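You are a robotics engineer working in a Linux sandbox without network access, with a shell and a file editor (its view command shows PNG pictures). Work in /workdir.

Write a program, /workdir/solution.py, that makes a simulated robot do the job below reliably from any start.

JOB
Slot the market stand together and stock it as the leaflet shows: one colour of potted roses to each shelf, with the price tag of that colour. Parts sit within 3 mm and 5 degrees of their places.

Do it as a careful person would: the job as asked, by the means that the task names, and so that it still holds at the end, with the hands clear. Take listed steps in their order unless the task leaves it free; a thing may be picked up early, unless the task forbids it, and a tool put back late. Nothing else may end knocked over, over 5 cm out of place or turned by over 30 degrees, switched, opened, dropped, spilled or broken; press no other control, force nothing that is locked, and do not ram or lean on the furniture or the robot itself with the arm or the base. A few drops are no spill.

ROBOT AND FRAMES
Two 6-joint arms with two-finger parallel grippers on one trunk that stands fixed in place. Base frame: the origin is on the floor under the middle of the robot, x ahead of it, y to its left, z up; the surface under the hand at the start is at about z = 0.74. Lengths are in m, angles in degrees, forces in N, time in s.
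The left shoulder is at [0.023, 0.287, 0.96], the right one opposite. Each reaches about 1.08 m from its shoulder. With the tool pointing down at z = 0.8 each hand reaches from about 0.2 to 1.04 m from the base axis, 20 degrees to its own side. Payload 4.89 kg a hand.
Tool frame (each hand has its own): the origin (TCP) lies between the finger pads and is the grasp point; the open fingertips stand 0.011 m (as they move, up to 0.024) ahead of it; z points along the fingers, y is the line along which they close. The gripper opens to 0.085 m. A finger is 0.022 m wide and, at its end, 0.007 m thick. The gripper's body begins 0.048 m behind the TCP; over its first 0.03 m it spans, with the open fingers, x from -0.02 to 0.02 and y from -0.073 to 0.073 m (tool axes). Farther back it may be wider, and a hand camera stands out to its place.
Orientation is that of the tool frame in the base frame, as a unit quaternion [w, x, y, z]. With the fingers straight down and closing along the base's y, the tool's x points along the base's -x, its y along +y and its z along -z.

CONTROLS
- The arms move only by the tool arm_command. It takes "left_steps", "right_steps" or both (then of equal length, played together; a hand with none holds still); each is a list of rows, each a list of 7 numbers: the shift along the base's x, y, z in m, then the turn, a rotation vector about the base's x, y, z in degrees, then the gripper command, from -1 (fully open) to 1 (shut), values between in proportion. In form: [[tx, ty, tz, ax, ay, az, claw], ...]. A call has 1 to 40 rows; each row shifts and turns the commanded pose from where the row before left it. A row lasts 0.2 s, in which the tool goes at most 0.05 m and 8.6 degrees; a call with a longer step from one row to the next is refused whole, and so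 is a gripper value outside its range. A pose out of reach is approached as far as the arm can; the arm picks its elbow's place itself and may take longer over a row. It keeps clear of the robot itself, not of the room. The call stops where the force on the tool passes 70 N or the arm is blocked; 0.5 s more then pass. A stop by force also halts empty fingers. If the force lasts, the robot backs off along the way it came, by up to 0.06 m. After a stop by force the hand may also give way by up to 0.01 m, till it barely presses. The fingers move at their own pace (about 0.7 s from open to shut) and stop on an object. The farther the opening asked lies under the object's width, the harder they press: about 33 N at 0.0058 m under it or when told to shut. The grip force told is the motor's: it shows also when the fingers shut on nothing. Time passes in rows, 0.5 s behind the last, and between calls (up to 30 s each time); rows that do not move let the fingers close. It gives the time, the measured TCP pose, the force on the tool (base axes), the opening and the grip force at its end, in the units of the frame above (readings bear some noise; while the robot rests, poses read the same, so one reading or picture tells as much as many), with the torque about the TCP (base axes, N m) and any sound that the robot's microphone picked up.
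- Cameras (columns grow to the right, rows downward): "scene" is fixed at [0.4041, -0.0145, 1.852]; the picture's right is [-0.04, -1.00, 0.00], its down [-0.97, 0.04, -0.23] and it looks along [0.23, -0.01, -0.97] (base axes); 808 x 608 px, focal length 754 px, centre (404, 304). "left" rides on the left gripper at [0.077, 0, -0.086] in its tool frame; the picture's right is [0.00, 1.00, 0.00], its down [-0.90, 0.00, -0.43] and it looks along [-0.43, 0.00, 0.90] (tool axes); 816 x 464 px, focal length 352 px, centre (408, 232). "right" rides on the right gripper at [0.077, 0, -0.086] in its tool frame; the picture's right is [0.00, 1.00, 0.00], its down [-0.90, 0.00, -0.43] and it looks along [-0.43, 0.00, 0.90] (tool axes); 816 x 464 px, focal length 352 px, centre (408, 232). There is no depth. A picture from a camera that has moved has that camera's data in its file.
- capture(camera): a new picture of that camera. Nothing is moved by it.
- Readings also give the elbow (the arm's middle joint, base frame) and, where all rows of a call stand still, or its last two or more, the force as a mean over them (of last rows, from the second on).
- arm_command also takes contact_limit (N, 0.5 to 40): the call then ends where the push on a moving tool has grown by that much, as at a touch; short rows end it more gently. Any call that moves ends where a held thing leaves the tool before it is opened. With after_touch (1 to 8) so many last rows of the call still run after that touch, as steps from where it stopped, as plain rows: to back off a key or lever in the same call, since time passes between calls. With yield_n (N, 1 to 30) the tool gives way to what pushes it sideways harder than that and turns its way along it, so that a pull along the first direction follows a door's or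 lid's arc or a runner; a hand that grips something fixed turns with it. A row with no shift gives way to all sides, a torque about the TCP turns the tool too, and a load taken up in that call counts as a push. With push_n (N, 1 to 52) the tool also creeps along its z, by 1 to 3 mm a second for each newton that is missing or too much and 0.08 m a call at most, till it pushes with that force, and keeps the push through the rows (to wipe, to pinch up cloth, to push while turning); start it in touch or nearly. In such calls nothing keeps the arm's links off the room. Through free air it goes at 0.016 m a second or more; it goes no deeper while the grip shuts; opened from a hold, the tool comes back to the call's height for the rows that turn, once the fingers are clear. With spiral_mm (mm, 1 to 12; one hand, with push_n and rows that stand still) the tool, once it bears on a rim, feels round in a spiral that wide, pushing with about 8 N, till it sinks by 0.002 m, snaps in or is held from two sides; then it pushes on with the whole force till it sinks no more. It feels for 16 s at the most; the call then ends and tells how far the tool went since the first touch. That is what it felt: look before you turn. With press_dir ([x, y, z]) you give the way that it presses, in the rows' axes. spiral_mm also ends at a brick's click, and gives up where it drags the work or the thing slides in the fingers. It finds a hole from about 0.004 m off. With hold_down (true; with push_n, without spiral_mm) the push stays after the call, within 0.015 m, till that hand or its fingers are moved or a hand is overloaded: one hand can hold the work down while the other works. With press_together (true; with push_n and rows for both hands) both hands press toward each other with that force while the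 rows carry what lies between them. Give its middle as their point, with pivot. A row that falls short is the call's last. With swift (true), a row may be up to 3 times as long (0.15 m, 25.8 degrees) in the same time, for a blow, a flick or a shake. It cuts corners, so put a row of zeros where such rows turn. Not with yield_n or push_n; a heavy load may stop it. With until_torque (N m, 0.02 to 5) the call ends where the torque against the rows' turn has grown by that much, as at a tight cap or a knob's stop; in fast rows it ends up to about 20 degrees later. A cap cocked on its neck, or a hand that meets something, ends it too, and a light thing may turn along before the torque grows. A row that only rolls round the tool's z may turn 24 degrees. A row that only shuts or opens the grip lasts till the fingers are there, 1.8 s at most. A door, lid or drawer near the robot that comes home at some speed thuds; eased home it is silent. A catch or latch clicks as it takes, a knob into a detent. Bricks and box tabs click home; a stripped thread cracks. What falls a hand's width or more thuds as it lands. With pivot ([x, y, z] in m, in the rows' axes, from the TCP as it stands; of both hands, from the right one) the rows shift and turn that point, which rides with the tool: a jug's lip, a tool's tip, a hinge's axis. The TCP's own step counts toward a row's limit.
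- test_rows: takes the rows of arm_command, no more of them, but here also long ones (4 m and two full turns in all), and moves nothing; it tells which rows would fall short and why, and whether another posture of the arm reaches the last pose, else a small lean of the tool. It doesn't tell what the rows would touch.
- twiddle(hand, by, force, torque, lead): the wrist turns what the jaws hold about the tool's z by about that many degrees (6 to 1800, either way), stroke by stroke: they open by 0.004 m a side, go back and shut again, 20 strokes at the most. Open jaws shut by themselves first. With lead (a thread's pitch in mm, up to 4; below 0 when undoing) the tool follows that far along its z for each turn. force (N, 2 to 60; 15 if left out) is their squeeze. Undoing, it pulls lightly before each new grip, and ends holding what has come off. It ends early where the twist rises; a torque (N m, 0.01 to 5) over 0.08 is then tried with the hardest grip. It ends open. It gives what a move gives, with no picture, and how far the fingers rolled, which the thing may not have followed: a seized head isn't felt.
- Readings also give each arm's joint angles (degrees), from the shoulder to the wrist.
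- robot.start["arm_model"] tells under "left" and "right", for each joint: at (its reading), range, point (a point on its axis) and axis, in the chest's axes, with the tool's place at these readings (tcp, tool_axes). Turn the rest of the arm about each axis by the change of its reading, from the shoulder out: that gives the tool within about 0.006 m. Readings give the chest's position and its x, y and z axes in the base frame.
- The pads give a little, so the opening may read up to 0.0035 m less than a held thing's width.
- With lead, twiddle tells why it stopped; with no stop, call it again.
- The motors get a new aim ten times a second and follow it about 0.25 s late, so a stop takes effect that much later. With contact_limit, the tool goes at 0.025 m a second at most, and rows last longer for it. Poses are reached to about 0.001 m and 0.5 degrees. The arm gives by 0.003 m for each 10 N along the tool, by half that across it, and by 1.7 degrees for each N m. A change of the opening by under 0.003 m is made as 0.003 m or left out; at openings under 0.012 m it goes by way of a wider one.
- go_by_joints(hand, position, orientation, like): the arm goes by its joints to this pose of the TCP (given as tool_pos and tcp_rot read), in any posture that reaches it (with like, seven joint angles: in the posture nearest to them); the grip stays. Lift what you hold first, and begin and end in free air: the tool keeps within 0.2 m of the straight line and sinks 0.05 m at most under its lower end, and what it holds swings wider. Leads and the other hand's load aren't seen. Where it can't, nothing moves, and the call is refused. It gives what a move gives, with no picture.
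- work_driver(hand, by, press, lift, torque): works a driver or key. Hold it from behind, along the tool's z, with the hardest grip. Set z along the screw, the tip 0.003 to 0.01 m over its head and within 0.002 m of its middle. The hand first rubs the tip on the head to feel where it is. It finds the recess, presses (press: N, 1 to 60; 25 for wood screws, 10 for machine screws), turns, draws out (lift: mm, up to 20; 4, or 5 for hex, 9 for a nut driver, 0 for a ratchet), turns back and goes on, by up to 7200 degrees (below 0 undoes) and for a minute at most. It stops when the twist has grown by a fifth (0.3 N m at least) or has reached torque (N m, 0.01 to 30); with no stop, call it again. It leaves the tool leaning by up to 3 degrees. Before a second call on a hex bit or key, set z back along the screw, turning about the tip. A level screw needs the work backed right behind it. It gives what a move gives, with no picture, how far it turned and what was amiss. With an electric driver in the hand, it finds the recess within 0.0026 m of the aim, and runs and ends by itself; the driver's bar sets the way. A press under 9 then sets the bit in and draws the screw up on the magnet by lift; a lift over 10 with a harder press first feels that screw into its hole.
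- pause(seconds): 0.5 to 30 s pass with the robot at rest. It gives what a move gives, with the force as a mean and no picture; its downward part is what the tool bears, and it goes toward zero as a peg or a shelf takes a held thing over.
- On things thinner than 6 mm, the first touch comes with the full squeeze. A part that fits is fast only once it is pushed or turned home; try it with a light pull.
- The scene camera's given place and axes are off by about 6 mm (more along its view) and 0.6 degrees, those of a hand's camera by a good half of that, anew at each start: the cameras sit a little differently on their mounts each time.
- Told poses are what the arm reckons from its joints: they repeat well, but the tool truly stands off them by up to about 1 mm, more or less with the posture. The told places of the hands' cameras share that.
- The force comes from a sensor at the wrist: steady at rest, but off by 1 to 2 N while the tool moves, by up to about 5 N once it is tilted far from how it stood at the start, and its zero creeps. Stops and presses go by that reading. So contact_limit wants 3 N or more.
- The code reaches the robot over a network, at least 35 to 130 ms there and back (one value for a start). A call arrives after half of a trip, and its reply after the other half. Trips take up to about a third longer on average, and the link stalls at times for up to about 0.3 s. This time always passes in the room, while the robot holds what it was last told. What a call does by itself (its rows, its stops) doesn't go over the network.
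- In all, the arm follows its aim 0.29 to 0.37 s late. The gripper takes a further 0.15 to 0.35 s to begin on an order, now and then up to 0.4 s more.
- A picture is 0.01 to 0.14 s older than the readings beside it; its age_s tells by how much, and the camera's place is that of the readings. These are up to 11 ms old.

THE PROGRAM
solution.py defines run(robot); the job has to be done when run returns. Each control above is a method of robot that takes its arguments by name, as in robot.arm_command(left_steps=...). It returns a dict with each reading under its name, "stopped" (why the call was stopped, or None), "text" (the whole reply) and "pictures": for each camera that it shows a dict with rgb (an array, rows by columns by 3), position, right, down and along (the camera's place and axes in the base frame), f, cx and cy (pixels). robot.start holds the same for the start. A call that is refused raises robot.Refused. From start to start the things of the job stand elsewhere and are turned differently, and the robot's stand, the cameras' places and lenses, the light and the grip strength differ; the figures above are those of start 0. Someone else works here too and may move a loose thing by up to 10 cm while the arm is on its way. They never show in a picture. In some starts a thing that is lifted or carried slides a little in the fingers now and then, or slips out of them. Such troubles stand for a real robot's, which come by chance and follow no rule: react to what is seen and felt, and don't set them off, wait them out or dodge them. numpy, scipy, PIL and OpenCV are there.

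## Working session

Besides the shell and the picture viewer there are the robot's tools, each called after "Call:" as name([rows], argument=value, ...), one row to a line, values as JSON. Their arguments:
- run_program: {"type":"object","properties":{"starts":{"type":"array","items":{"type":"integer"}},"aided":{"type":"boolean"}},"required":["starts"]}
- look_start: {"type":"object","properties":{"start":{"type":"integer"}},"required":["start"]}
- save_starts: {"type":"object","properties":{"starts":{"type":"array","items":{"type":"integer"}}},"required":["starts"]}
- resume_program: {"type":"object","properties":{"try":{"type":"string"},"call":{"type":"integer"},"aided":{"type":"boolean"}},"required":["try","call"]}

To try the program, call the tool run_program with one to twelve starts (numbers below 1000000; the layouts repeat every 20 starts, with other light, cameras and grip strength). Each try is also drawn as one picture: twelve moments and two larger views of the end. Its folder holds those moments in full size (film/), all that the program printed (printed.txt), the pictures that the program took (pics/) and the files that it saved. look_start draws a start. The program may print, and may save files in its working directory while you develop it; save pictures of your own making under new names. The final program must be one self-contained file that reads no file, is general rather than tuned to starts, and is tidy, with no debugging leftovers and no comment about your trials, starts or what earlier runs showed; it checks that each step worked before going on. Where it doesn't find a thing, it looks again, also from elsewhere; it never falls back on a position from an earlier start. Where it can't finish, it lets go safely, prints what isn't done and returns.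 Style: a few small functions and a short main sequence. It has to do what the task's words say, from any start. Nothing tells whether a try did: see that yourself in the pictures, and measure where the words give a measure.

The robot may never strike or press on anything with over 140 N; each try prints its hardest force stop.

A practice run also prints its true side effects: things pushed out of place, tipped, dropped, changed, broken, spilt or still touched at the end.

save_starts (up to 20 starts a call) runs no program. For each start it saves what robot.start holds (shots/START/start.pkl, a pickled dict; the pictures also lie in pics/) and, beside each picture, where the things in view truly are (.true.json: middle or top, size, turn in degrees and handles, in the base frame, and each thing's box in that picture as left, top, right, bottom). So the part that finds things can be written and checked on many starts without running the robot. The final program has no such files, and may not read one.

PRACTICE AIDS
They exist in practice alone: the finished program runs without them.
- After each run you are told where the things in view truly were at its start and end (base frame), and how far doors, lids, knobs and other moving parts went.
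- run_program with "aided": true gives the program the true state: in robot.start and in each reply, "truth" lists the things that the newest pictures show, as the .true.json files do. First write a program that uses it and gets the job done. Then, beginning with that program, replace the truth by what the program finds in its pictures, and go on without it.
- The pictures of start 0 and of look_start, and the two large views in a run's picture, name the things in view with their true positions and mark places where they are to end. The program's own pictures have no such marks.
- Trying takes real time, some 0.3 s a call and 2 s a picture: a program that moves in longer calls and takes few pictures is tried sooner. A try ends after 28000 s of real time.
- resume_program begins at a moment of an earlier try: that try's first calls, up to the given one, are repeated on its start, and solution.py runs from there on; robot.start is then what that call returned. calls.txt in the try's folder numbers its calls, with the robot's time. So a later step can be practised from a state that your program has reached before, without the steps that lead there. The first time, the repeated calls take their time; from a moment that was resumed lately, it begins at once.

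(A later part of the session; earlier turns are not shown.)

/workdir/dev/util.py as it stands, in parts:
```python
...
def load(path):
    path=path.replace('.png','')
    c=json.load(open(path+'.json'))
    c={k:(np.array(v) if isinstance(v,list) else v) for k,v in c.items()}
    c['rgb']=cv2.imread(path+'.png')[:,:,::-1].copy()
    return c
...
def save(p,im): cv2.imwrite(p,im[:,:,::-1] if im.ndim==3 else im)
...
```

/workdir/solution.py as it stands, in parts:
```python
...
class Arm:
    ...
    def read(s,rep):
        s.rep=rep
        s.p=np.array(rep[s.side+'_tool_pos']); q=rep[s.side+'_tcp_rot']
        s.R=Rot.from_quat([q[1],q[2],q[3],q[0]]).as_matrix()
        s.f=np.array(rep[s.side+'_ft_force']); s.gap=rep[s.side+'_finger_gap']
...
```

```bash
cd /workdir; mkdir -p src
cat > src/10_geometry.py <<'E'
import itertools

import cv2
import numpy as np
from scipy.spatial.transform import Rotation

MM = 0.001


# ---------------------------------------------------------------- poses

def shift(x=0.0, y=0.0, z=0.0):
    T = np.eye(4)
    T[:3, 3] = x, y, z
    return T


def turn(axis, degrees):
    T = np.eye(4)
    T[:3, :3] = Rotation.from_euler(axis, degrees, degrees=True).as_matrix()
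    return T


def nudge(six):
    """The pose for a shift (m) and a rotation vector (degrees)."""
    T = shift(*six[:3])
    T[:3, :3] = Rotation.from_rotvec(six[3:], degrees=True).as_matrix()
    return T


def as_six(T):
    return np.r_[T[:3, 3], Rotation.from_matrix(T[:3, :3]).as_rotvec(degrees=True)]


def apply(T, points):
    return np.asarray(points, float) @ T[:3, :3].T + T[:3, 3]


def heading(T):
    return np.degrees(np.arctan2(T[1, 0], T[0, 0]))


def unit(v):
    return v / np.maximum(np.linalg.norm(v, axis=-1, keepdims=True), 1e-12)


inv = np.linalg.inv
DOWN = turn('y', 180)


# ---------------------------------------------------------------- shapes of the kit (mm)

def box(u0, u1, v0, v1):
    return [(u0, v0), (u1, v0), (u1, v1), (u0, v1)]


def slot(u, v, du, dv):
    return box(u - du / 2, u + du / 2, v - dv / 2, v + dv / 2)[::-1]


def disc(u, v, radius):
    return [(u + radius * np.cos(a), v + radius * np.sin(a)) for a in np.linspace(0, 2 * np.pi, 28, endpoint=False)]


def rounded(du, dv, radius):
    corners = [(1, 1), (-1, 1), (-1, -1), (1, -1)]
    return [(su * (du / 2 - radius) + radius * np.cos(a), sv * (dv / 2 - radius) + radius * np.sin(a))
            for k, (su, sv) in enumerate(corners) for a in np.linspace(k, k + 1, 5) * np.pi / 2]


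class Plate:
    """A part cut from sheet: an outline and holes in the sheet's (u, v), between two depths w.

    `axes` names the part's axes that u, v and w run along. Cut edges are dark and faces are light;
    `pale` tells which stretches of the outline are light as well.
    """

    def __init__(self, rings, depths, axes='xyz', pale=lambda u, v: False, pitch=2.5):
        self.rings = [np.array(ring, float) * MM for ring in rings]
        self.depths = np.array(depths, float) * MM
        self.basis = np.eye(3)[['xyz'.index(a) for a in axes]]
        self.starts = np.vstack(self.rings)
        self.ends = np.vstack([np.roll(ring, -1, 0) for ring in self.rings])
        rows = [row for ring in self.rings for row in self._edge_samples(ring, pale, pitch * MM)]
        vectors = np.array([row[:6] for row in rows]) @ self.basis
        self.points, self.tangents = vectors[:, 0], vectors[:, 1]
        self.normals, self.inwards = vectors[:, 2:4], vectors[:, 4:6]
        self.light = np.array([row[6] for row in rows])

    def _edge_samples(self, ring, pale, pitch):
        """Points on the edges, each with its tangent and the normal, inward way and tone of its two faces."""
        w = np.array([0.0, 0.0, 1.0])
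        corners = np.c_[ring, np.zeros(len(ring))]
        for a, b, c in zip(corners, np.roll(corners, -1, 0), np.roll(corners, -2, 0)):
            t, t2, length = unit(b - a), unit(c - b), np.linalg.norm(b - a)
            out, tone = np.cross(t, w), pale(*(a + b)[:2] / 2 / MM)
            count = int(np.clip(length / pitch, 1, 8 + length / (4 * pitch)))
            for s, (depth, up) in itertools.product((np.arange(count) + 1) / (count + 1), zip(self.depths, (-1, 1))):
                yield a + s * (b - a) + depth * w, t, up * w, out, -out, -up * w, (True, tone)
            if t @ t2 < 0.5:
                for s in (0.35, 0.5, 0.65):
                    depth = self.depths @ (s, 1 - s)
                    yield b + depth * w, w, out, np.cross(t2, w), -t, t2, (tone, pale(*(b + c)[:2] / 2 / MM))

    def hides(self, eye, points):
        """Which points the part hides from the eye; all in the part's frame."""
        eye, points = self.basis @ eye, points @ self.basis.T
        ray = points - eye
        reach = 1 - 0.6 * MM / np.linalg.norm(ray, axis=1)
        span = (self.depths - eye[2]) / np.where(np.abs(ray[:, 2:]) < 1e-9, 1e-9, ray[:, 2:])
        near, far = np.maximum(span.min(1), 0), np.minimum(span.max(1), reach)
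        hidden = np.zeros(len(points), bool)
        through = near < far
        p = (eye[:2] + ray[:, :2] * near[:, None])[through, None]
        d = (ray[:, :2] * (far - near)[:, None])[through, None]
        a, e = self.starts - p, self.ends - self.starts
        det = d[..., 0] * e[:, 1] - d[..., 1] * e[:, 0] + 1e-18
        along_ray = (a[..., 0] * e[:, 1] - a[..., 1] * e[:, 0]) / det
        along_edge = (a[..., 0] * d[..., 1] - a[..., 1] * d[..., 0]) / det
        met = (along_edge >= 0) & (along_edge < 1) & (along_ray > 0)
        hidden[through] = (met.sum(1) % 2 == 1) | (met & (along_ray < 1)).any(1)
        return hidden


SIDE_X = 111
FOOT_SLOT_Y = (-55, 45)
STEP_Y, STEP_Z = (-63, -13, 37), (24, 60, 96)
POST_Y, POST_Z = 75, 170
HOLE_X, TAG_X = (-74.3, -21.0, 32.3), 79


def side_outline():
    ring = [(-88, 0)]
    for y in FOOT_SLOT_Y:
        ring += [(y - 15, 0), (y - 15, -12), (y + 15, -12), (y + 15, 0)]
    ring += [(88, 0), (88, POST_Z), (POST_Y + 3.4, POST_Z), (POST_Y + 3.4, POST_Z - 14), (POST_Y - 3.4, POST_Z - 14),
             (POST_Y - 3.4, POST_Z), (62, POST_Z)]
    for y, z in zip(STEP_Y[::-1], STEP_Z[::-1]):
        ring += [(y + 25, z), (y + 10, z), (y + 10, z + 7), (y - 10, z + 7), (y - 10, z), (y - 25, z)]
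    return ring


def on_side_tab(u, v):
    return v < -1 or any(abs(u - y) < 11 and v > z + 1 for y, z in zip(STEP_Y, STEP_Z))


FOOT = Plate([rounded(256, 196, 8)] + [slot(x, y, 6.6, 30.6) for x in (-SIDE_X, SIDE_X) for y in FOOT_SLOT_Y], (-18, 0))
SIDE = Plate([side_outline()], (-3, 3), 'yzx', on_side_tab)
SHELF = Plate([rounded(252, 45, 4), slot(-SIDE_X, 0, 6.8, 20.8), slot(SIDE_X, 0, 6.8, 20.8), slot(TAG_X, 0, 20.6, 3.7)]
              + [disc(x, 0, 13.9)[::-1] for x in HOLE_X], (0, 6))
E
cat > src/20_vision.py <<'E'


# ---------------------------------------------------------------- pictures

CAMERA_MOUNT = shift(0.077, 0, -0.086) @ turn('y', -25.5) @ turn('z', 90)


def finger_reach(gap):
    """How far the fingertips stand ahead of the grasp point at this opening."""
    return np.sqrt(57.15 ** 2 - (gap / MM / 2 - 4.9) ** 2) * MM - 0.0328


class View:
    """A hand camera's picture. `lens` is that camera's mounting error, shared by all its pictures."""

    def __init__(self, picture, lens, tool, gap):
        self.rgb = np.asarray(picture['rgb'], np.float32)
        self.told = shift(*picture['position'])
        axes = np.column_stack([picture['right'], picture['down'], picture['along']])
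        self.told[:3, :3] = Rotation.from_matrix(axes).as_matrix()
        self.f, self.centre = picture['f'], np.array([picture['cx'], picture['cy']]) - 0.5
        self.lens, self.tool = lens, tool
        self.smooth = cv2.GaussianBlur(self.rgb, (0, 0), 0.7)
        self.free = self._free_of_fingers(gap)

    @property
    def pose(self):
        return self.told @ nudge(self.lens)

    def project(self, points, pose=None):
        local = apply(inv(self.pose if pose is None else pose), points)
        return self.centre + self.f * local[..., :2] / np.maximum(local[..., 2:], 1e-3)

    def rays(self, pixels):
        flat = (np.asarray(pixels, float) - self.centre) / self.f
        return unit(np.concatenate([flat, np.ones_like(flat[..., :1])], -1) @ self.pose[:3, :3].T)

    def sample(self, image, pixels):
        """The image's values at these pixels; nan outside it and on the fingers."""
        grid = np.asarray(pixels, np.float32).reshape(len(pixels), -1, 2)
        values = cv2.remap(image, grid, None, cv2.INTER_LINEAR).astype(np.float32)
        values[cv2.remap(self.free, grid, None, cv2.INTER_NEAREST) == 0] = np.nan
        return values.reshape(pixels.shape[:-1] + image.shape[2:])

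    def _free_of_fingers(self, gap):
        free = np.zeros(self.rgb.shape[:2], np.uint8)
        free[2:-2, 2:-2] = 1
        tip, half = finger_reach(gap) / MM, gap / MM / 2
        blocks = [((12.5, half - 1, half + 9, tip + 1.5), (12.5, half - 1, half + 11, tip - 38)),
                  ((14.5, half - 1, half + 17, tip - 36), (20, half - 1, half + 34, tip - 60)),
                  ((20, half - 1, half + 34, tip - 56), (21, 0, 75, -62))]
        for block, side in itertools.product(blocks, (-1, 1)):
            corners = [(sx * x, side * y, z) for x, y0, y1, z in block for sx in (-1, 1) for y in (y0, y1)]
            pixels = self.project(apply(self.tool, np.array(corners) * MM))
            cv2.fillConvexPoly(free, cv2.convexHull(pixels.round().astype(np.int32)), 0)
        return free


# ---------------------------------------------------------------- fitting a part's edges to pictures

def visible_edges(view, part, T, others):
    """The part's edge points in sight, their normals in the picture and the sign of the contrast due there."""
    eye = apply(inv(T), view.pose[:3, 3])
    facing = np.einsum('nfk,nk->nf', part.normals, unit(eye - part.points)) > 0.02
    keep = facing.any(1) & ~(facing.all(1) & (part.light[:, 0] == part.light[:, 1]))
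    keep[keep] = ~part.hides(eye, part.points[keep])
    for other, place in others:
        keep[keep] = ~other.hides(apply(inv(place), view.pose[:3, 3]), apply(inv(place) @ T, part.points[keep]))
    index = np.flatnonzero(keep)
    face = np.where(facing[index, 0], 0, 1)
    points = part.points[index]
    pixels = view.project(apply(T, points))
    along = unit(view.project(apply(T, points + MM * part.tangents[index])) - pixels)
    inward = view.project(apply(T, points + MM * part.inwards[index, face])) - pixels
    across = along[:, ::-1] * (1, -1)
    across *= np.where((across * inward).sum(1) < 0, -1, 1)[:, None]
    sign = np.where(part.light[index, face], 1, -1)
    upright = abs((T[:3, :3] @ part.basis[2])[2]) < 0.7
    sign[upright & (sign > 0) & ~facing[index].all(1)] = 0
    return points, pixels, across, sign


def match_edges(view, part, T, others, reach):
    """For each edge point in sight, the best edge within `reach` pixels across it, and that edge's strength."""
    points, pixels, across, sign = visible_edges(view, part, T, others)
    if not len(points):
        return points, pixels, across, np.zeros(0)
    steps = np.arange(-reach - 1, reach + 1.25, 0.5)
    lines = pixels[:, None, None] + steps[:, None, None] * across[:, None, None] \
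        + np.array([-1.0, 0, 1])[:, None] * (across[:, ::-1] * (1, -1))[:, None, None]
    profile = view.sample(view.smooth, lines).mean(2)
    seen = ~np.isnan(profile).any((1, 2))
    points, pixels, across, sign, profile = (a[seen] for a in (points, pixels, across, sign, profile))
    slope = (profile[:, 2:] - profile[:, :-2]) / (profile.mean((1, 2), keepdims=True) + 20)
    strength = np.where(sign[:, None] == 0, np.abs(slope).max(2), sign[:, None] * slope[..., 0])
    steps = steps[1:-1]
    peak = (strength[:, 1:-1] >= strength[:, :-2]) & (strength[:, 1:-1] > strength[:, 2:])
    best = 1 + (peak * strength[:, 1:-1] * np.exp(-0.7 * (steps[1:-1] / reach) ** 2)).argmax(1)
    rows = np.arange(len(best))
    before, top, after = (strength[rows, best + k] for k in (-1, 0, 1))
    offset = steps[best] + 0.25 * np.clip((after - before) / np.maximum(2 * top - before - after, 1e-6), -1, 1)
    return points, pixels + offset[:, None] * across, across, np.where(peak[rows, best - 1], top, 0)


def solve(residuals, x, spread, weight, tolerance, rounds=3):
    """Robust least squares from x on; `spread` tells how far each unknown is expected to lie from zero."""
    x, free = x.copy(), np.flatnonzero(spread)
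    for _ in range(rounds):
        r = residuals(x)
        J = np.column_stack([(residuals(x + 1e-4 * spread * np.eye(len(x))[k]) - r) / 1e-4 for k in free])
        w = weight / (1 + (r / tolerance) ** 2) ** 2
        step = np.linalg.solve(J.T @ (J * w[:, None]) + np.eye(len(free)), -J.T @ (w * r) - x[free] / spread[free])
        x[free] += step * spread[free]
    return x


def fit(views, part, guess, spread, others=(), reaches=(8, 5, 3, 2, 2), lens_spread=(0,) * 6):
    """Refine a part's pose on its edges. Returns the pose and the share of its edges in sight that were found.

    `spread` gives the guess's doubt along and about the part's own axes (mm, degrees). With `lens_spread`
    the camera's mounting error is refined as well.
    """
    spread = np.r_[spread, lens_spread] * np.tile([MM, MM, MM, 1, 1, 1], 2)
    x = np.r_[np.zeros(6), views[0].lens]
    for reach in reaches:
        found = [match_edges(view, part, guess @ nudge(x[:6]), others, reach) for view in views]
        strength = np.concatenate([f[3] for f in found])
        if len(strength) < 15:
            return guess, 0.0

        def residuals(x):
            T = guess @ nudge(x[:6])
            poses = [view.told @ nudge(x[6:]) if spread[6:].any() else view.pose for view in views]
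            return np.concatenate([((view.project(apply(T, points), pose) - pixels) * across).sum(1)
                                   for view, pose, (points, pixels, across, _) in zip(views, poses, found)])

        x = solve(residuals, x, spread, np.clip(strength / 0.15, 0, 1) ** 2, 0.6 * reach)
        views[0].lens[:] = x[6:]
    return guess @ nudge(x[:6]), float(np.mean((np.abs(residuals(x)) < 1.0) & (strength > 0.03)))
E
cat > dev/vt.py <<'E'
import sys,glob,json,os,pickle,time
sys.path.insert(0,'/workdir/dev')
import util
for f in sorted(glob.glob('/workdir/src/*.py')): exec(compile(open(f).read(),f,'exec'))
np.set_printoptions(precision=2,suppress=True,linewidth=170)
def mkview(path,lens,gap=0.085):
    c=util.load(path)
    told=shift(*c['position']); told[:3,:3]=Rotation.from_matrix(np.column_stack([c['right'],c['down'],c['along']])).as_matrix()
    return View(c,lens,told@inv(CAMERA_MOUNT),gap)
def truth(s):
    th={}
    for c in ['scene','left','right']:
        for t in json.load(open(f'/workdir/shots/{s%20}/pics/000_{c}.true.json'))['things']: th[(t['name'],tuple(t['centre']))]=t
    return list(th.values())
def mm6(T): return as_six(T)*[1e3,1e3,1e3,1,1,1]
def xyzh(T): return np.r_[T[:3,3]*1e3,heading(T)]
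def draw(view,items,scale=2,others=(),mask=True):
    im=view.rgb.clip(0,255).astype(np.uint8).copy()
    if mask: im[view.free==0]=im[view.free==0]//2+np.array([0,50,0],np.uint8)
    im=cv2.resize(im,None,fx=scale,fy=scale,interpolation=cv2.INTER_CUBIC)
    for part,T in items:
        pts,pix,ac,sg=visible_edges(view,part,T,[o for o in list(items)+list(others) if o[1] is not T and hasattr(o[0],'hides')])
        for p,s in zip(pix,sg):
            q=((p+0.5)*scale-0.5).round().astype(int)
            if np.abs(q).max()<1e5: cv2.circle(im,tuple(map(int,q)),1,{1:(0,255,0),-1:(255,0,255),0:(0,255,255)}[int(s)],-1)
    return im
def pics(run,cam): return sorted(p for p in glob.glob(f'/workdir/runs/{run}/pics/*_{cam}.png'))
E
cat > dev/t1.py <<'E'
from vt import *
for s in (0,1,2,4,11,13):
    t=[t for t in truth(s) if t['name']=='stand foot'][0]
    G=shift(*t['centre'][:2],0.758)@turn('z',t['yaw'])
    for cam in ('left','right'):
        lens=np.zeros(6); t0=time.time()
        vs=[mkview(p,lens) for p in pics(f'004_start{s}',cam)[2:]]
        T,q=fit(vs,FOOT,G,(20,20,10,0,0,5),lens_spread=(4,4,4,.5,.5,.5),reaches=(10,8,5,3,2,2))
        print(s,cam,mm6(inv(G)@T),round(q,2),'lens',lens*[1e3,1e3,1e3,1,1,1],round(time.time()-t0,1))
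        if s in(0,11):
          for v in vs:
            T1,q1=fit([v],FOOT,T,(20,20,10,0,0,5),reaches=(3,2,2)); print('    ',mm6(inv(T)@T1),round(q1,2))
util.save('/workdir/dev/v.png',draw(vs[1],[(FOOT,T)]))
E
cd dev; python3 t1.py
```

```text
0 left [-0.08 -0.97 -0.39  0.    0.    0.4 ] 0.68 lens [-0.83  3.61  2.41  0.05  0.35 -0.07] 0.2
     [ 0.23 -0.24 -0.5   0.    0.   -0.  ] 0.69
     [-0.17  0.26  0.05  0.    0.   -0.15] 0.74
     [-0.14 -0.06  0.31  0.    0.    0.05] 0.7
     [-0.17  0.16  0.35  0.    0.    0.05] 0.73
     [ 0.12  0.03 -0.19  0.    0.    0.01] 0.69
0 right [-0.2  -0.15 -0.31  0.    0.    0.24] 0.7 lens [ 1.8   0.85 -2.18 -0.24 -0.55 -0.18] 0.2
     [ 0.01 -0.07 -0.3   0.    0.    0.01] 0.63
     [-0.1  -0.2   0.47  0.    0.    0.07] 0.65
     [-0.16 -0.13  0.21  0.    0.    0.06] 0.84
     [-0.39  0.15  0.27  0.    0.   -0.1 ] 0.72
     [ 0.28  0.07 -0.34  0.    0.   -0.04] 0.71
1 left [-0.6   0.61 -0.27  0.    0.    0.38] 0.6 lens [-1.42  2.82 -1.32 -0.22 -0.17 -0.16] 0.2
1 right [-0.16  0.17  1.95  0.    0.   -0.22] 0.6 lens [-1.76 -2.13 -8.62 -0.12 -0.28  0.74] 0.2
2 left [ 1.49 -0.19  0.16  0.    0.    0.42] 0.67 lens [ 1.28  1.55 -3.32 -0.43 -0.5  -0.19] 0.2
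2 right [ 0.54 -0.25  0.76  0.    0.    0.21] 0.66 lens [-1.1  -2.12 -1.71 -0.4  -0.26  0.17] 0.2
4 left [0.27 1.49 0.05 0.   0.   0.1 ] 0.68 lens [-2.98  0.7  -7.38 -0.04  0.36 -0.25] 0.2
4 right [ 0.22  0.69  0.66  0.    0.   -0.53] 0.71 lens [-1.63  4.04  1.9   0.19 -0.34  0.08] 0.2
11 left [ 0.75 -0.64  0.81  0.    0.   -0.08] 0.73 lens [ 1.22  0.63 -0.46  0.12 -0.3   0.57] 0.2
     [ 0.05  0.   -0.05  0.    0.   -0.01] 0.77
     [-0.16 -0.01 -0.19  0.    0.   -0.02] 0.75
     [ 0.34 -0.04 -0.23  0.    0.    0.06] 0.7
     [0.07 0.08 0.3  0.   0.   0.03] 0.73
     [-0.06  0.04 -0.22  0.    0.    0.01] 0.7
11 right [-0.06 -0.49  0.13  0.    0.    0.37] 0.66 lens [-1.23 -0.17 -0.16  0.14 -0.03 -0.25] 0.2
     [-0.01 -0.13  0.12  0.    0.    0.05] 0.7
     [ 0.03 -0.2   0.42  0.    0.    0.06] 0.64
     [-0.09  0.04 -0.2   0.    0.   -0.22] 0.59
     [-0.05  0.08  0.25  0.    0.   -0.04] 0.7
     [ 0.04  0.07 -0.46  0.    0.    0.04] 0.67
13 left [ 1.1   0.95 -0.3   0.    0.    0.12] 0.68 lens [-2.18 -1.41 -0.42 -0.41  0.5   0.19] 0.2
13 right [ 0.49  0.08 -0.56  0.    0.    0.25] 0.7 lens [-3.92  0.86 10.51 -0.09  0.43 -0.07] 0.2
```

View /workdir/dev/v.png

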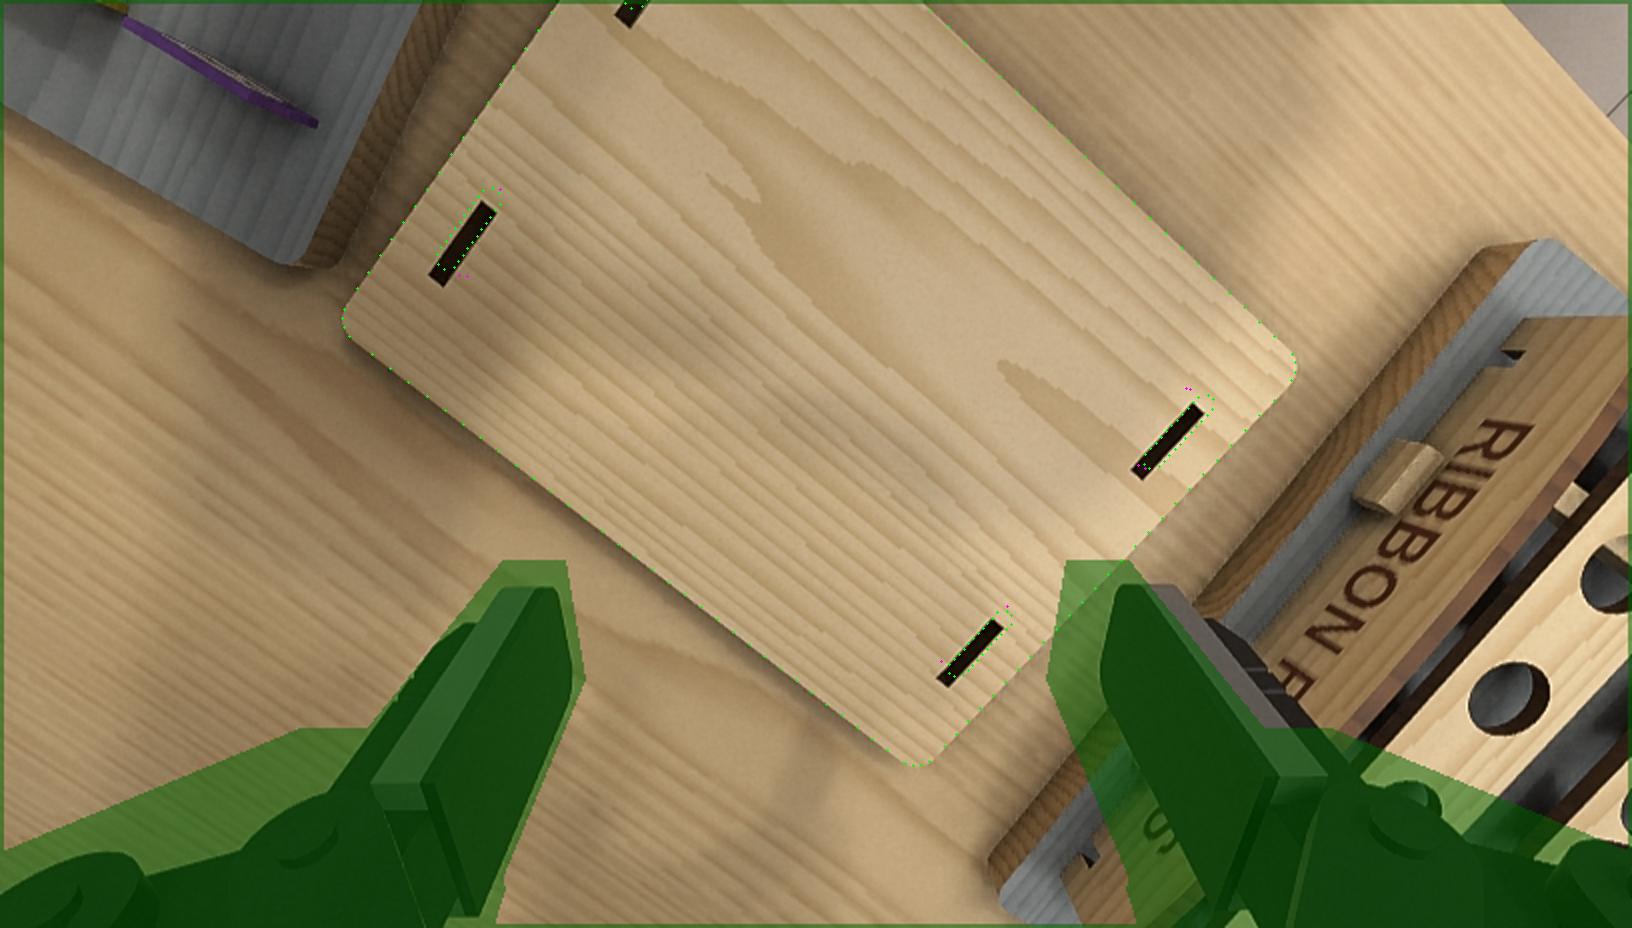

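```bash
cd /workdir/dev; cat >> vt.py <<'E'
def orth(v,T,xr,yr,res,ax=(0,1),w=0):
    xs=np.arange(xr[0],xr[1],res); ys=np.arange(yr[1],yr[0],-res)
    P=np.full((len(ys),len(xs),3),float(w)); P[...,ax[0]]=xs[None]; P[...,ax[1]]=ys[:,None]
    uv=v.project(apply(T,P)).astype(np.float32)
    return cv2.remap(v.rgb,uv,None,cv2.INTER_CUBIC).clip(0,255).astype(np.uint8)
def blobs(im,xr,yr,res,thr,lo=20,hi=1000):
    g=im.astype(float).mean(2); m=(g<thr).astype(np.uint8)
    n,lab,st,cen=cv2.connectedComponentsWithStats(m)
    return [np.round([(xr[0]+cen[i,0]*res)*1e3,(yr[1]-cen[i,1]*res)*1e3,st[i,2]*res*1e3,st[i,3]*res*1e3],1) for i in range(1,n) if lo*1e-6<st[i,4]*res*res<hi*1e-6]
E
cat > t2.py <<'E'
from vt import *
for s in (0,1,2,4,11,13):
    t=[t for t in truth(s) if t['name']=='stand foot'][0]
    G=shift(*t['centre'][:2],0.758)@turn('z',t['yaw'])
    lens=np.zeros(6)
    vs=[mkview(p,lens) for p in pics(f'004_start{s}','left')[2:]]
    T,q=fit(vs,FOOT,G,(20,20,10,0,0,5),lens_spread=(4,4,4,.5,.5,.5),reaches=(10,8,5,3,2,2))
    xr=(-.124,.124); yr=(-.09,.09)
    print(s,*blobs(orth(vs[0],T,xr,yr,0.0002),xr,yr,0.0002,90,100,300))
E
python3 t2.py
```

```text
0 [-110.5   50.2    6.4   30.4] [110.1  50.1   6.2  30. ] [-110.6  -50.     6.4   30.4] [110.2 -50.1   6.4  30.4]
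1 [-110.3   49.9    5.6   29.6] [110.8  50.6   5.6  29.6] [-110.2  -49.5    5.8   29.8] [110.6 -54.2   6.   29.6]
2 [110.2  50.8   6.6  30.4] [-110.5   50.1    6.4   30.4] [110.6 -49.7   6.4  30.2] [-110.5  -49.7    6.4   30.2]
4 [-110.5   51.2    5.8   29.6] [110.5  50.    5.8  29.4] [-110.3  -50.1    6.    29.8] [110.7 -49.9   5.6  29.6]
11 [-110.5   50.7    6.4   30. ] [110.3  50.2   6.4  30. ] [-110.6  -49.8    6.6   30.4] [110.3 -49.9   6.4  30.4]
13 [110.3  50.4   5.6  29.4] [-110.    50.1    5.8   29.2] [-110.   -49.8    6.2   29.8] [110.3 -49.9   5.8  29.8]
```

```bash
cd /workdir; sed -i 's/FOOT_SLOT_Y = (-55, 45)/FOOT_SLOT_Y = (-50, 50)/' src/10_geometry.py; cd dev; cat >> vt.py <<'E'
LS=(3.5,3.5,7,.4,.4,.4)
def edge_offsets(acc,views,part,T,others=(),reach=2):
    """per outline segment: how far (mm) the seen edge lies outside the model's"""
    for v in views:
        pts,pix,ac,st=match_edges(v,part,T,others,reach)
        if not len(pts): continue
        uv=(pts@part.basis.T)
        e=part.ends-part.starts; d=uv[:,None,:2]-part.starts
        s=np.clip((d*e).sum(2)/(e*e).sum(1),0,1); seg=np.linalg.norm(d-s[...,None]*e,axis=2).argmin(1)
        n=np.c_[unit(e)[:,1],-unit(e)[:,0],np.zeros(len(e))][seg]@part.basis
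        p0=v.project(apply(T,pts)); g=((v.project(apply(T,pts+MM*n))-p0)*ac).sum(1); r=((pix-p0)*ac).sum(1)
        onface=np.abs(uv[:,2,None]-part.depths).min(1)<1e-6
        for k,a,b,c,o in zip(seg,r,g,st,onface):
            if c>0.05 and abs(b)>0.5 and o: acc.setdefault(k,[]).append(a/b)
def report(acc,part,minlen=2.5):
    for k in sorted(acc):
        a,b=part.starts[k]*1e3,part.ends[k]*1e3
        if np.linalg.norm(a-b)>minlen and len(acc[k])>3: print(f'({a[0]:.1f},{a[1]:.1f})-({b[0]:.1f},{b[1]:.1f}) {np.median(acc[k]):+.2f} n{len(acc[k])}',end=' | ')
    print()
E
cat > t1.py <<'E'
from vt import *
acc={}
for s in (0,1,2,4,11,13):
    t=[t for t in truth(s) if t['name']=='stand foot'][0]
    G=shift(*t['centre'][:2],0.758)@turn('z',t['yaw'])
    for cam in ('left','right'):
        lens=np.zeros(6); t0=time.time()
        vs=[mkview(p,lens) for p in pics(f'004_start{s}',cam)[2:]]
        T,q=fit(vs,FOOT,G,(20,20,10,0,0,5),lens_spread=LS,reaches=(10,8,5,3,2,2))
        d=np.array([mm6(inv(T)@fit([v],FOOT,T,(20,20,10,0,0,5),reaches=(3,2,2))[0]) for v in vs])
        print(s,cam,mm6(inv(G)@T),round(q,2),'lens',lens*[1e3,1e3,1e3,1,1,1],np.abs(d).max(0)[[0,1,2,5]])
        edge_offsets(acc,vs,FOOT,T)
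report(acc,FOOT,4)
E
python3 t1.py
```

```text
0 left [-0.09 -0.96 -0.54  0.    0.    0.46] 0.74 lens [-0.86  3.31  2.46  0.    0.37 -0.13] [0.2  0.24 0.46 0.13]
0 right [-0.21 -0.14 -0.27  0.    0.    0.21] 0.75 lens [ 1.34  1.04 -2.31 -0.21 -0.47 -0.13] [0.45 0.2  0.52 0.1 ]
1 left [-0.54  0.59 -0.42  0.    0.    0.3 ] 0.64 lens [-1.83  2.73 -1.41 -0.21 -0.11 -0.09] [0.86 0.43 0.91 0.16]
1 right [-0.14  0.13  2.08  0.    0.   -0.11] 0.66 lens [-1.74 -2.17 -8.74 -0.14 -0.25  0.61] [0.85 0.37 0.35 0.07]
2 left [ 1.51 -0.22  0.23  0.    0.    0.41] 0.73 lens [ 0.99  1.65 -3.45 -0.43 -0.46 -0.12] [0.63 0.11 0.38 0.13]
2 right [ 0.53 -0.23  0.91  0.    0.    0.35] 0.72 lens [-1.3  -1.89 -1.96 -0.37 -0.2   0.09] [0.35 0.47 0.21 0.12]
4 left [ 0.25  1.48  0.14  0.    0.   -0.02] 0.75 lens [-2.94  0.84 -7.54 -0.02  0.33 -0.13] [0.44 0.18 0.69 0.06]
4 right [ 0.21  0.7   0.63  0.    0.   -0.5 ] 0.8 lens [-1.79  3.9   1.85  0.16 -0.3   0.05] [0.35 0.18 0.2  0.16]
11 left [ 0.76 -0.63  0.5   0.    0.    0.07] 0.79 lens [ 1.42  0.23 -0.23  0.08 -0.31  0.39] [0.25 0.11 0.29 0.13]
11 right [-0.1  -0.51 -0.01  0.    0.    0.29] 0.72 lens [-1.35 -0.28 -0.15  0.13 -0.02 -0.16] [0.08 0.23 0.49 0.17]
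13 left [ 1.11  0.94 -0.4   0.    0.    0.09] 0.74 lens [-2.28 -1.48 -0.42 -0.41  0.51  0.22] [0.24 0.15 0.2  0.07]
13 right [ 0.48  0.11 -0.62  0.    0.    0.14] 0.77 lens [-3.97  0.8  10.53 -0.11  0.42  0.05] [0.35 0.13 0.34 0.06]
(120.0,98.0)-(-120.0,98.0) +0.28 n1741 | (-128.0,90.0)-(-128.0,-90.0) +0.56 n1011 | (-120.0,-98.0)-(120.0,-98.0) +0.20 n1851 | (128.0,-90.0)-(128.0,90.0) +0.34 n1176 | (-114.3,-34.7)-(-107.7,-34.7) +0.48 n107 | (-107.7,-34.7)-(-107.7,-65.3) -0.14 n591 | (-107.7,-65.3)-(-114.3,-65.3) +0.24 n109 | (-114.3,-65.3)-(-114.3,-34.7) +0.88 n670 | (-114.3,65.3)-(-107.7,65.3) +0.26 n108 | (-107.7,65.3)-(-107.7,34.7) -0.08 n603 | (-107.7,34.7)-(-114.3,34.7) +0.45 n109 | (-114.3,34.7)-(-114.3,65.3) +0.83 n666 | (107.7,-34.7)-(114.3,-34.7) +0.36 n112 | (114.3,-34.7)-(114.3,-65.3) +1.08 n598 | (114.3,-65.3)-(107.7,-65.3) +0.34 n103 | (107.7,-65.3)-(107.7,-34.7) -0.32 n588 | (107.7,65.3)-(114.3,65.3) +0.17 n119 | (114.3,65.3)-(114.3,34.7) +1.14 n631 | (114.3,34.7)-(107.7,34.7) +0.56 n113 | (107.7,34.7)-(107.7,65.3) -0.35 n645 | 
```

```bash
cd /workdir; sed -i 's/^SIDE_X = 111/SIDE_X = 110/' src/10_geometry.py; cd dev; python3 t1.py | tail -n 5 | cut -c1-900; sed -i 's|self.smooth = cv2.GaussianBlur(self.rgb, (0, 0), 0.7)|self.smooth = cv2.GaussianBlur(255 * (self.rgb / 255) ** 2.2, (0, 0), 0.7)|; s|(profile.mean((1, 2), keepdims=True) + 20)|(2 * profile.mean((1, 2), keepdims=True) + 8)|' ../src/20_vision.py;  python3 t1.py| cut -c1-900
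```

```text
11 left [ 0.57 -0.66  0.65  0.    0.    0.16] 0.94 lens [ 2.   -0.64  0.36 -0.05 -0.39  0.24] [0.19 0.05 0.16 0.01]
11 right [-0.07 -0.5   1.03  0.    0.    0.45] 0.9 lens [-1.46  0.37 -0.24  0.21 -0.01 -0.3 ] [0.18 0.08 0.34 0.04]
13 left [0.93 0.96 0.06 0.   0.   0.13] 0.86 lens [-2.12 -1.6  -0.28 -0.45  0.51  0.16] [0.27 0.2  0.32 0.07]
13 right [ 0.38  0.03 -0.33  0.    0.    0.3 ] 0.94 lens [-4.57  0.84 10.65 -0.08  0.56 -0.05] [0.1  0.18 0.08 0.04]
(120.0,98.0)-(-120.0,98.0) -0.00 n1741 | (-128.0,90.0)-(-128.0,-90.0) +0.01 n1011 | (-120.0,-98.0)-(120.0,-98.0) +0.01 n1849 | (128.0,-90.0)-(128.0,90.0) +0.04 n1174 | (-113.3,-34.7)-(-106.7,-34.7) +0.35 n108 | (-106.7,-34.7)-(-106.7,-65.3) +0.31 n592 | (-106.7,-65.3)-(-113.3,-65.3) +0.37 n109 | (-113.3,-65.3)-(-113.3,-34.7) +0.34 n678 | (-113.3,65.3)-(-106.7,65.3) +0.44 n109 | (-106.7,65.3)-(-106.7,34.7) +0.37 n605 | (-106.7,34.7)-(-113.3,34.7) +0.33 n109 | (-113.3,34.7)-(-113.3,65.3) +0.32 n672 | (106.7,-34.7)-(113.3,-34.7) +0.31 n114 | (113.3,-34.7)-(113.3,-65.3) +0.39 n615 | (113.3,-65.3)-(106.7,-65.3) +0.43 n103 | (106.7,-65.3)-(106.7,-34.7) +0.40 n596 | (106.7,65.3)-(113.3,65.3) +0.40 n119 | (113.3,65.3)-(113.3,34.7) +0.42 n678 | (113.3,34.7)-(106.7,34.7) +0.45 n113 | (106.7,34.7)-(106.7,65.3) +0.39 n646 | 
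0 left [-0.33 -1.15 -0.31  0.    0.    0.32] 0.93 lens [-0.81  2.11  2.88 -0.16  0.32  0.  ] [0.13 0.18 0.17 0.03]
0 right [-0.35 -0.13  0.63  0.    0.   -0.15] 0.95 lens [ 1.16  1.35 -2.18 -0.19 -0.54  0.23] [0.09 0.06 0.24 0.02]
1 left [-0.5   0.53 -0.69  0.    0.    0.57] 0.93 lens [-2.83  2.83  0.03 -0.18  0.11 -0.33] [0.17 0.26 0.18 0.07]
1 right [ 0.23 -0.11  2.01  0.    0.   -0.11] 0.86 lens [-0.85 -1.26 -7.73  0.12 -0.39  0.56] [0.54 0.42 0.43 0.04]
2 left [ 1.04 -0.37  0.01  0.    0.    0.23] 0.92 lens [ 0.01  2.34 -2.47 -0.21 -0.37  0.11] [0.22 0.17 0.29 0.02]
2 right [ 0.19 -0.02  0.97  0.    0.    0.33] 0.91 lens [-1.16 -0.01 -1.11  0.03 -0.22  0.1 ] [0.07 0.23 0.22 0.05]
4 left [ 0.14  1.33 -0.27  0.    0.    0.02] 0.92 lens [-3.7   1.83 -6.45  0.21  0.44 -0.12] [0.12 0.08 0.22 0.03]
4 right [-0.05  0.81  0.32  0.    0.   -0.39] 0.93 lens [-0.67  4.83  2.91  0.4  -0.47 -0.11] [0.12 0.07 0.29 0.02]
11 left [ 0.57 -0.66  0.63  0.    0.    0.14] 0.94 lens [ 2.01 -0.67  0.37 -0.05 -0.4   0.26] [0.18 0.05 0.16 0.01]
11 right [-0.06 -0.52  0.94  0.    0.    0.39] 0.92 lens [-1.35  0.3  -0.22  0.21 -0.05 -0.24] [0.16 0.09 0.31 0.03]
13 left [0.88 0.97 0.16 0.   0.   0.22] 0.93 lens [-2.25 -1.68 -0.43 -0.49  0.56  0.09] [0.23 0.23 0.29 0.07]
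13 right [ 0.35  0.01 -0.34  0.    0.    0.3 ] 0.94 lens [-4.56  0.72 10.6  -0.1   0.56 -0.04] [0.1  0.16 0.09 0.05]
(120.0,98.0)-(-120.0,98.0) -0.01 n1788 | (-128.0,90.0)-(-128.0,-90.0) +0.01 n1081 | (-120.0,-98.0)-(120.0,-98.0) +0.01 n1864 | (128.0,-90.0)-(128.0,90.0) +0.04 n1222 | (-113.3,-34.7)-(-106.7,-34.7) +0.19 n108 | (-106.7,-34.7)-(-106.7,-65.3) +0.19 n592 | (-106.7,-65.3)-(-113.3,-65.3) +0.21 n106 | (-113.3,-65.3)-(-113.3,-34.7) +0.22 n670 | (-113.3,65.3)-(-106.7,65.3) +0.22 n108 | (-106.7,65.3)-(-106.7,34.7) +0.23 n606 | (-106.7,34.7)-(-113.3,34.7) +0.18 n109 | (-113.3,34.7)-(-113.3,65.3) +0.19 n667 | (106.7,-34.7)-(113.3,-34.7) +0.17 n114 | (113.3,-34.7)-(113.3,-65.3) +0.19 n624 | (113.3,-65.3)-(106.7,-65.3) +0.29 n103 | (106.7,-65.3)-(106.7,-34.7) +0.23 n596 | (106.7,65.3)-(113.3,65.3) +0.17 n119 | (113.3,65.3)-(113.3,34.7) +0.21 n675 | (113.3,34.7)-(106.7,34.7) +0.29 n113 | (106.7,34.7)-(106.7,65.3) +0.22 n646 | 
```

```bash
cd /workdir; sed -i 's/slot(x, y, 6.6, 30.6)/slot(x, y, 6.2, 30.2)/' src/10_geometry.py; cat > src/30_hand.py <<'E'


# ---------------------------------------------------------------- arms

class Trouble(Exception):
    """A step that did not work."""


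class Chain:
    """An arm's kinematics, for telling beforehand how well it reaches a pose."""

    def __init__(self, model, start):
        chest = shift(*start['chest position'])
        chest[:3, :3] = np.transpose(start['chest axes'])
        self.used = [k for k, axis in enumerate(model['axis']) if any(axis)]
        self.home, self.limits = np.array(model['at'])[self.used], np.array(model['range'])[self.used]
        self.points = apply(chest, model['point'])[self.used]
        self.axes = unit(np.array(model['axis'])[self.used] @ chest[:3, :3].T)
        self.tool = shift(*model['tcp'])
        self.tool[:3, :3] = Rotation.from_matrix(np.transpose(model['tool_axes'])).as_matrix()
        self.tool = chest @ self.tool

    def forward(self, angles):
        """The tool's pose at these joint angles, and its Jacobian."""
        T, points, axes = np.eye(4), [], []
        turns = Rotation.from_rotvec(self.axes * (angles - self.home)[:, None], degrees=True).as_matrix()
        for point, axis, R in zip(self.points, self.axes, turns):
            points.append(apply(T, point))
            axes.append(T[:3, :3] @ axis)
            joint = shift(*(point - R @ point))
            joint[:3, :3] = R
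            T = T @ joint
        T = T @ self.tool
        return T, np.vstack([np.cross(axes, T[:3, 3] - np.array(points)).T, np.transpose(axes)])

    def solve(self, target):
        """Joint angles for a pose, in the arm's present posture; None if it is out of reach."""
        angles = self.home.copy()
        for _ in range(30):
            T, J = self.forward(angles)
            error = np.r_[target[:3, 3] - T[:3, 3], Rotation.from_matrix(target[:3, :3] @ T[:3, :3].T).as_rotvec()]
            if np.abs(error).max() < 2e-4:
                angles[-1] = (angles[-1] + 180) % 360 - 180
                return angles
            step = np.degrees(J.T @ np.linalg.solve(J @ J.T + 1e-4 * np.eye(6), error))
            angles += step * min(1, 30 / np.abs(step[:-1]).max())
        return None

    def ease(self, *targets):
        """The least room, in degrees, that the joints have left at any of these poses."""
        room = 90.0
        for target in targets:
            angles = self.solve(target)
            if angles is None:
                return -1.0
            wrist = min(angles[4], 180 - angles[4]) - 15
            room = min(room, wrist, *(angles - self.limits[:, 0]), *(self.limits[:, 1] - angles))
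        return room


class Hand:
    """One arm with its gripper and camera."""

    def __init__(self, robot, name):
        self.robot, self.name = robot, name
        self.chain = Chain(robot.start['arm_model'][name], robot.start)
        self.lens, self.claw = np.zeros(6), -1.0
        self._read(robot.start)

    def _read(self, reply):
        w, x, y, z = reply[self.name + '_tcp_rot']
        self.pose = shift(*reply[self.name + '_tool_pos'])
        self.pose[:3, :3] = Rotation.from_quat([x, y, z, w]).as_matrix()
        self.force = np.array(reply[self.name + '_ft_force'])
        self.gap, self.squeeze = reply[self.name + '_finger_gap'], reply[self.name + '_finger_force']
        self.reply = reply

    def send(self, steps, **options):
        """Play rows of shifts and turns with the present grip. Returns why the call was stopped, if it was."""
        for k in range(0, len(steps), 40):
            rows = [[*map(float, step), self.claw] for step in steps[k:k + 40]]
            self._read(self.robot.arm_command(**{self.name + '_steps': rows}, **options))
            if self.reply['stopped']:
                break
        return self.reply['stopped']

    def _legs(self, a, b):
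        """The way from pose a to pose b, split where the wrist has to go the long way round."""
        if np.linalg.norm(as_six(inv(a) @ b)[3:]) > 60:
            ends = [self.chain.solve(a), self.chain.solve(b)]
            if ends[0] is not None and ends[1] is not None:
                middle = self.chain.forward(np.mean(ends, 0))[0]
                middle[:3, 3] = (a[:3, 3] + b[:3, 3]) / 2
                return [(a, middle), (middle, b)]
        return [(a, b)]

    def go(self, *targets, pace=0.04, **options):
        """Move in straight lines through the poses, `pace` metres a row at most."""
        steps = []
        for start, target in zip((self.pose,) + targets, targets):
            for a, b in self._legs(start, target):
                leg = np.r_[b[:3, 3] - a[:3, 3], as_six(b @ inv(a))[3:]]
                count = int(np.ceil(max(np.linalg.norm(leg[:3]) / pace, np.linalg.norm(leg[3:]) / 8, 1e-6)))
                steps += [leg / count] * count
        return self.send(steps, **options)

    def settle(self, target):
        """Move to a pose and correct what the arm fell short."""
        for _ in range(4):
            stopped = self.go(target, pace=0.02)
            error = as_six(inv(self.pose) @ target)
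            if stopped or (np.abs(error[:3]).max() < 0.15 * MM and np.abs(error[3:]).max() < 0.08):
                break
        return stopped

    def grip(self, gap):
        self.claw = float(np.clip(1 - 2 * gap / 0.085, -1, 1))
        self.send([np.zeros(6)])

    def look(self):
        reply = self.robot.capture(camera=self.name)
        self._read(reply)
        return View(reply['pictures'][self.name], self.lens, self.pose, self.gap)


def aim(point, distance, yaw=0.0, lean=0.0):
    """The tool pose whose camera looks at a point from this distance; `lean` tips the view toward the horizon."""
    tool = turn('z', yaw) @ turn('y', -lean) @ DOWN
    camera = tool @ CAMERA_MOUNT
    return shift(*(np.asarray(point) - distance * camera[:3, 2] - camera[:3, 3])) @ tool
E
cat > dev/build.sh <<'E'
#!/bin/bash
# build.sh [extra files]: solution.py = src/*.py + extras
cd /workdir; cat src/*.py "$@" > solution.py; python3 -c "import ast;ast.parse(open('solution.py').read())"
E
chmod +x dev/build.sh
cat > dev/x1.py <<'E'

import time, os
np.set_printoptions(precision=2,suppress=True,linewidth=170)
def P(*a):
    print(*a,file=open('log.txt','a'))
def st(h,tag=''):
    P(tag,h.reply['clock'],as_six(h.pose)[:3]*1e3,'tilt',as_six(h.pose@inv(DOWN))[3:],'F',h.force,'M',h.reply[h.name+'_moment'],'gap',h.gap,h.squeeze,h.reply['stopped'])
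def run(robot):
    P(os.getcwd(), os.path.exists('/workdir/dev/vt.py'))
    L=Hand(robot,'left'); R=Hand(robot,'right')
    G=shift(0.692,-0.016,0.758)@turn('z',-77)
    R.go(shift(0.45,-0.42,1.08)@DOWN); st(R,'park')
    for i in range(3): R.send([np.zeros(6)]); st(R,'still')
    for A,sg in ((L,1),(R,-1)):
        vs=[]
        for yaw,lean,d in ((0,0,0.30),(-sg*100,0,0.25),(sg*50,0,0.25)):
            A.go(aim(G[:3,3]+turn('z',yaw)[:3,0]*0.04,d,yaw,lean)); vs.append(A.look())
        T,q=fit(vs,FOOT,G,(20,20,10,0,0,5),lens_spread=(3.5,3.5,7,.4,.4,.4),reaches=(10,8,5,3,2,2))
        P(A.name,T[:3,3]*1e3,heading(T),q,A.lens.tolist())
        A.go(shift(0.5,sg*0.42,1.08)@DOWN)
    S=shift(0.682,-0.396,0.758)@turn('z',-90)
    vs=[]
    for yaw,lean in ((-60,10),(0,0)):
        R.go(aim(apply(S,(0,0.0,0.06)),0.30,yaw,lean)); vs.append(R.look())
    S,q=fit(vs,SIDE,S,(5,5,2,0,0,3),others=[]); P('side',S[:3,3]*1e3,heading(S),q)
    grasp=S@shift(0,-0.016,0.062)@turn('z',90)@DOWN
    R.grip(0.02); st(R,'open20')
    R.settle(shift(z=0.05)@grasp); st(R,'hover'); R.look()
    R.settle(grasp); st(R,'at'); R.grip(0); st(R,'shut'); R.look()
    for i in range(5): R.go(shift(z=0.003)@R.pose); st(R,'lift')
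    R.go(shift(z=0.2)@R.pose); st(R,'up'); R.look()
    R.go(shift(0.62,-0.12,0.95)@DOWN); R.look()
    L.go(aim((0.636,-0.12,0.93),0.2,-90,55)); st(L); L.look()
    L.go(aim((0.636,-0.12,0.90),0.18,-70,40)); st(L); L.look()
    L.go(shift(0.5,0.42,1.08)@DOWN)
E
dev/build.sh dev/x1.py
```

```text
(no output)
```

Call:
run_program(starts=[0])

```text
start 0: the program crashed; ended at 6 s after 6 calls; force stops 0; side effects: none; picture: runs/005_start0/film.png
truly, at the start (base frame, m): stand foot middle [0.692, -0.016, 0.749], turned -77.0 degrees; stepped side middle [0.682, -0.396, 0.837], turned -90.0 degrees; stepped side middle [0.681, -0.441, 0.837], turned -90.0 degrees; stand shelf middle [0.658, 0.406, 0.773], turned 5.0 degrees; potted rose middle [0.637, -0.282, 0.782], turned -90.0 degrees; potted rose middle [0.569, -0.22, 0.782], turned -90.0 degrees; potted rose middle [0.695, -0.359, 0.782], turned -25.0 degrees; price tag middle [0.786, -0.288, 0.767], turned -90.0 degrees; stand shelf middle [0.664, 0.334, 0.773], turned 5.0 degrees; potted rose middle [0.569, -0.344, 0.782], turned -90.0 degrees; potted rose middle [0.823, -0.432, 0.782], turned -74.0 degrees; potted rose middle [0.705, -0.283, 0.782], turned -90.0 degrees; price tag middle [0.786, -0.35, 0.767], turned -90.0 degrees; stand shelf middle [0.67, 0.261, 0.773], turned 5.0 degrees; potted rose middle [0.637, -0.22, 0.782], turned -90.0 degrees; potted rose middle [0.54, -0.273, 0.782], turned 35.0 degrees
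truly, at the end (base frame, m): stand foot middle [0.692, -0.016, 0.749], turned -77.0 degrees; stepped side middle [0.682, -0.396, 0.837], turned -90.0 degrees; stepped side middle [0.681, -0.441, 0.837], turned -90.0 degrees; stand shelf middle [0.658, 0.406, 0.773], turned 5.0 degrees; potted rose middle [0.637, -0.282, 0.782], turned -90.0 degrees; potted rose middle [0.569, -0.22, 0.782], turned -90.0 degrees; potted rose middle [0.695, -0.359, 0.782], turned -25.0 degrees; price tag middle [0.786, -0.288, 0.767], turned -90.0 degrees; stand shelf middle [0.664, 0.334, 0.773], turned 5.0 degrees; potted rose middle [0.569, -0.344, 0.782], turned -90.0 degrees; potted rose middle [0.823, -0.432, 0.782], turned -74.0 degrees; potted rose middle [0.705, -0.283, 0.782], turned -90.0 degrees; price tag middle [0.786, -0.35, 0.767], turned -90.0 degrees; stand shelf middle [0.67, 0.261, 0.773], turned 5.0 degrees; potted rose middle [0.637, -0.22, 0.782], turned -90.0 degrees; potted rose middle [0.54, -0.273, 0.782], turned 35.0 degrees
Traceback (most recent call last):
  File "solution.py", line 436, in run
    A.go(aim(G[:3,3]+turn('z',yaw)[:3,0]*0.04,d,yaw,lean)); vs.append(A.look())
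                                                                      ~~~~~~^^
  File "solution.py", line 411, in look
    self._read(reply)
    ~~~~~~~~~~^^^^^^^
  File "solution.py", line 360, in _read
    w, x, y, z = reply[self.name + '_tcp_rot']
                 ~~~~~^^^^^^^^^^^^^^^^^^^^^^^^
KeyError: 'left_tcp_rot'
```

```bash
cd /workdir/runs; d=$(ls -d 0* | tail -1); echo $d; cat $d/log.txt; ls $d/pics | grep png | tr '\n' ' '; tail -n 2 $d/calls.txt
```

```text
005_start0
/workdir/runs/005_start0 True
park 1.5 [ 449.5 -419.6 1080.5] tilt [ 0.11 -0.23  0.  ] F [-0.2  0.   0.1] M [-0.01, 0.02, -0.01] gap 0.0851 0.1 None
still 2.4 [ 449.7 -419.4 1080.4] tilt [0. 0. 0.] F [ 0.1 -0.2  0.2] M [0.02, 0.05, -0.01] gap 0.0851 0.0 None
still 3.3 [ 449.7 -419.4 1080.4] tilt [ 0.   -0.11  0.  ] F [-0.1 -0.2  0.1] M [0.02, 0.01, 0.0] gap 0.0851 0.2 None
still 4.1 [ 449.7 -419.4 1080.4] tilt [ 0.   -0.11  0.  ] F [-0.2 -0.2  0.4] M [0.02, 0.01, -0.01] gap 0.0851 0.0 None
000_left.png 000_right.png 000_scene.png 007_left.png 5 5.8 s arm_command
6 5.9 s capture
```

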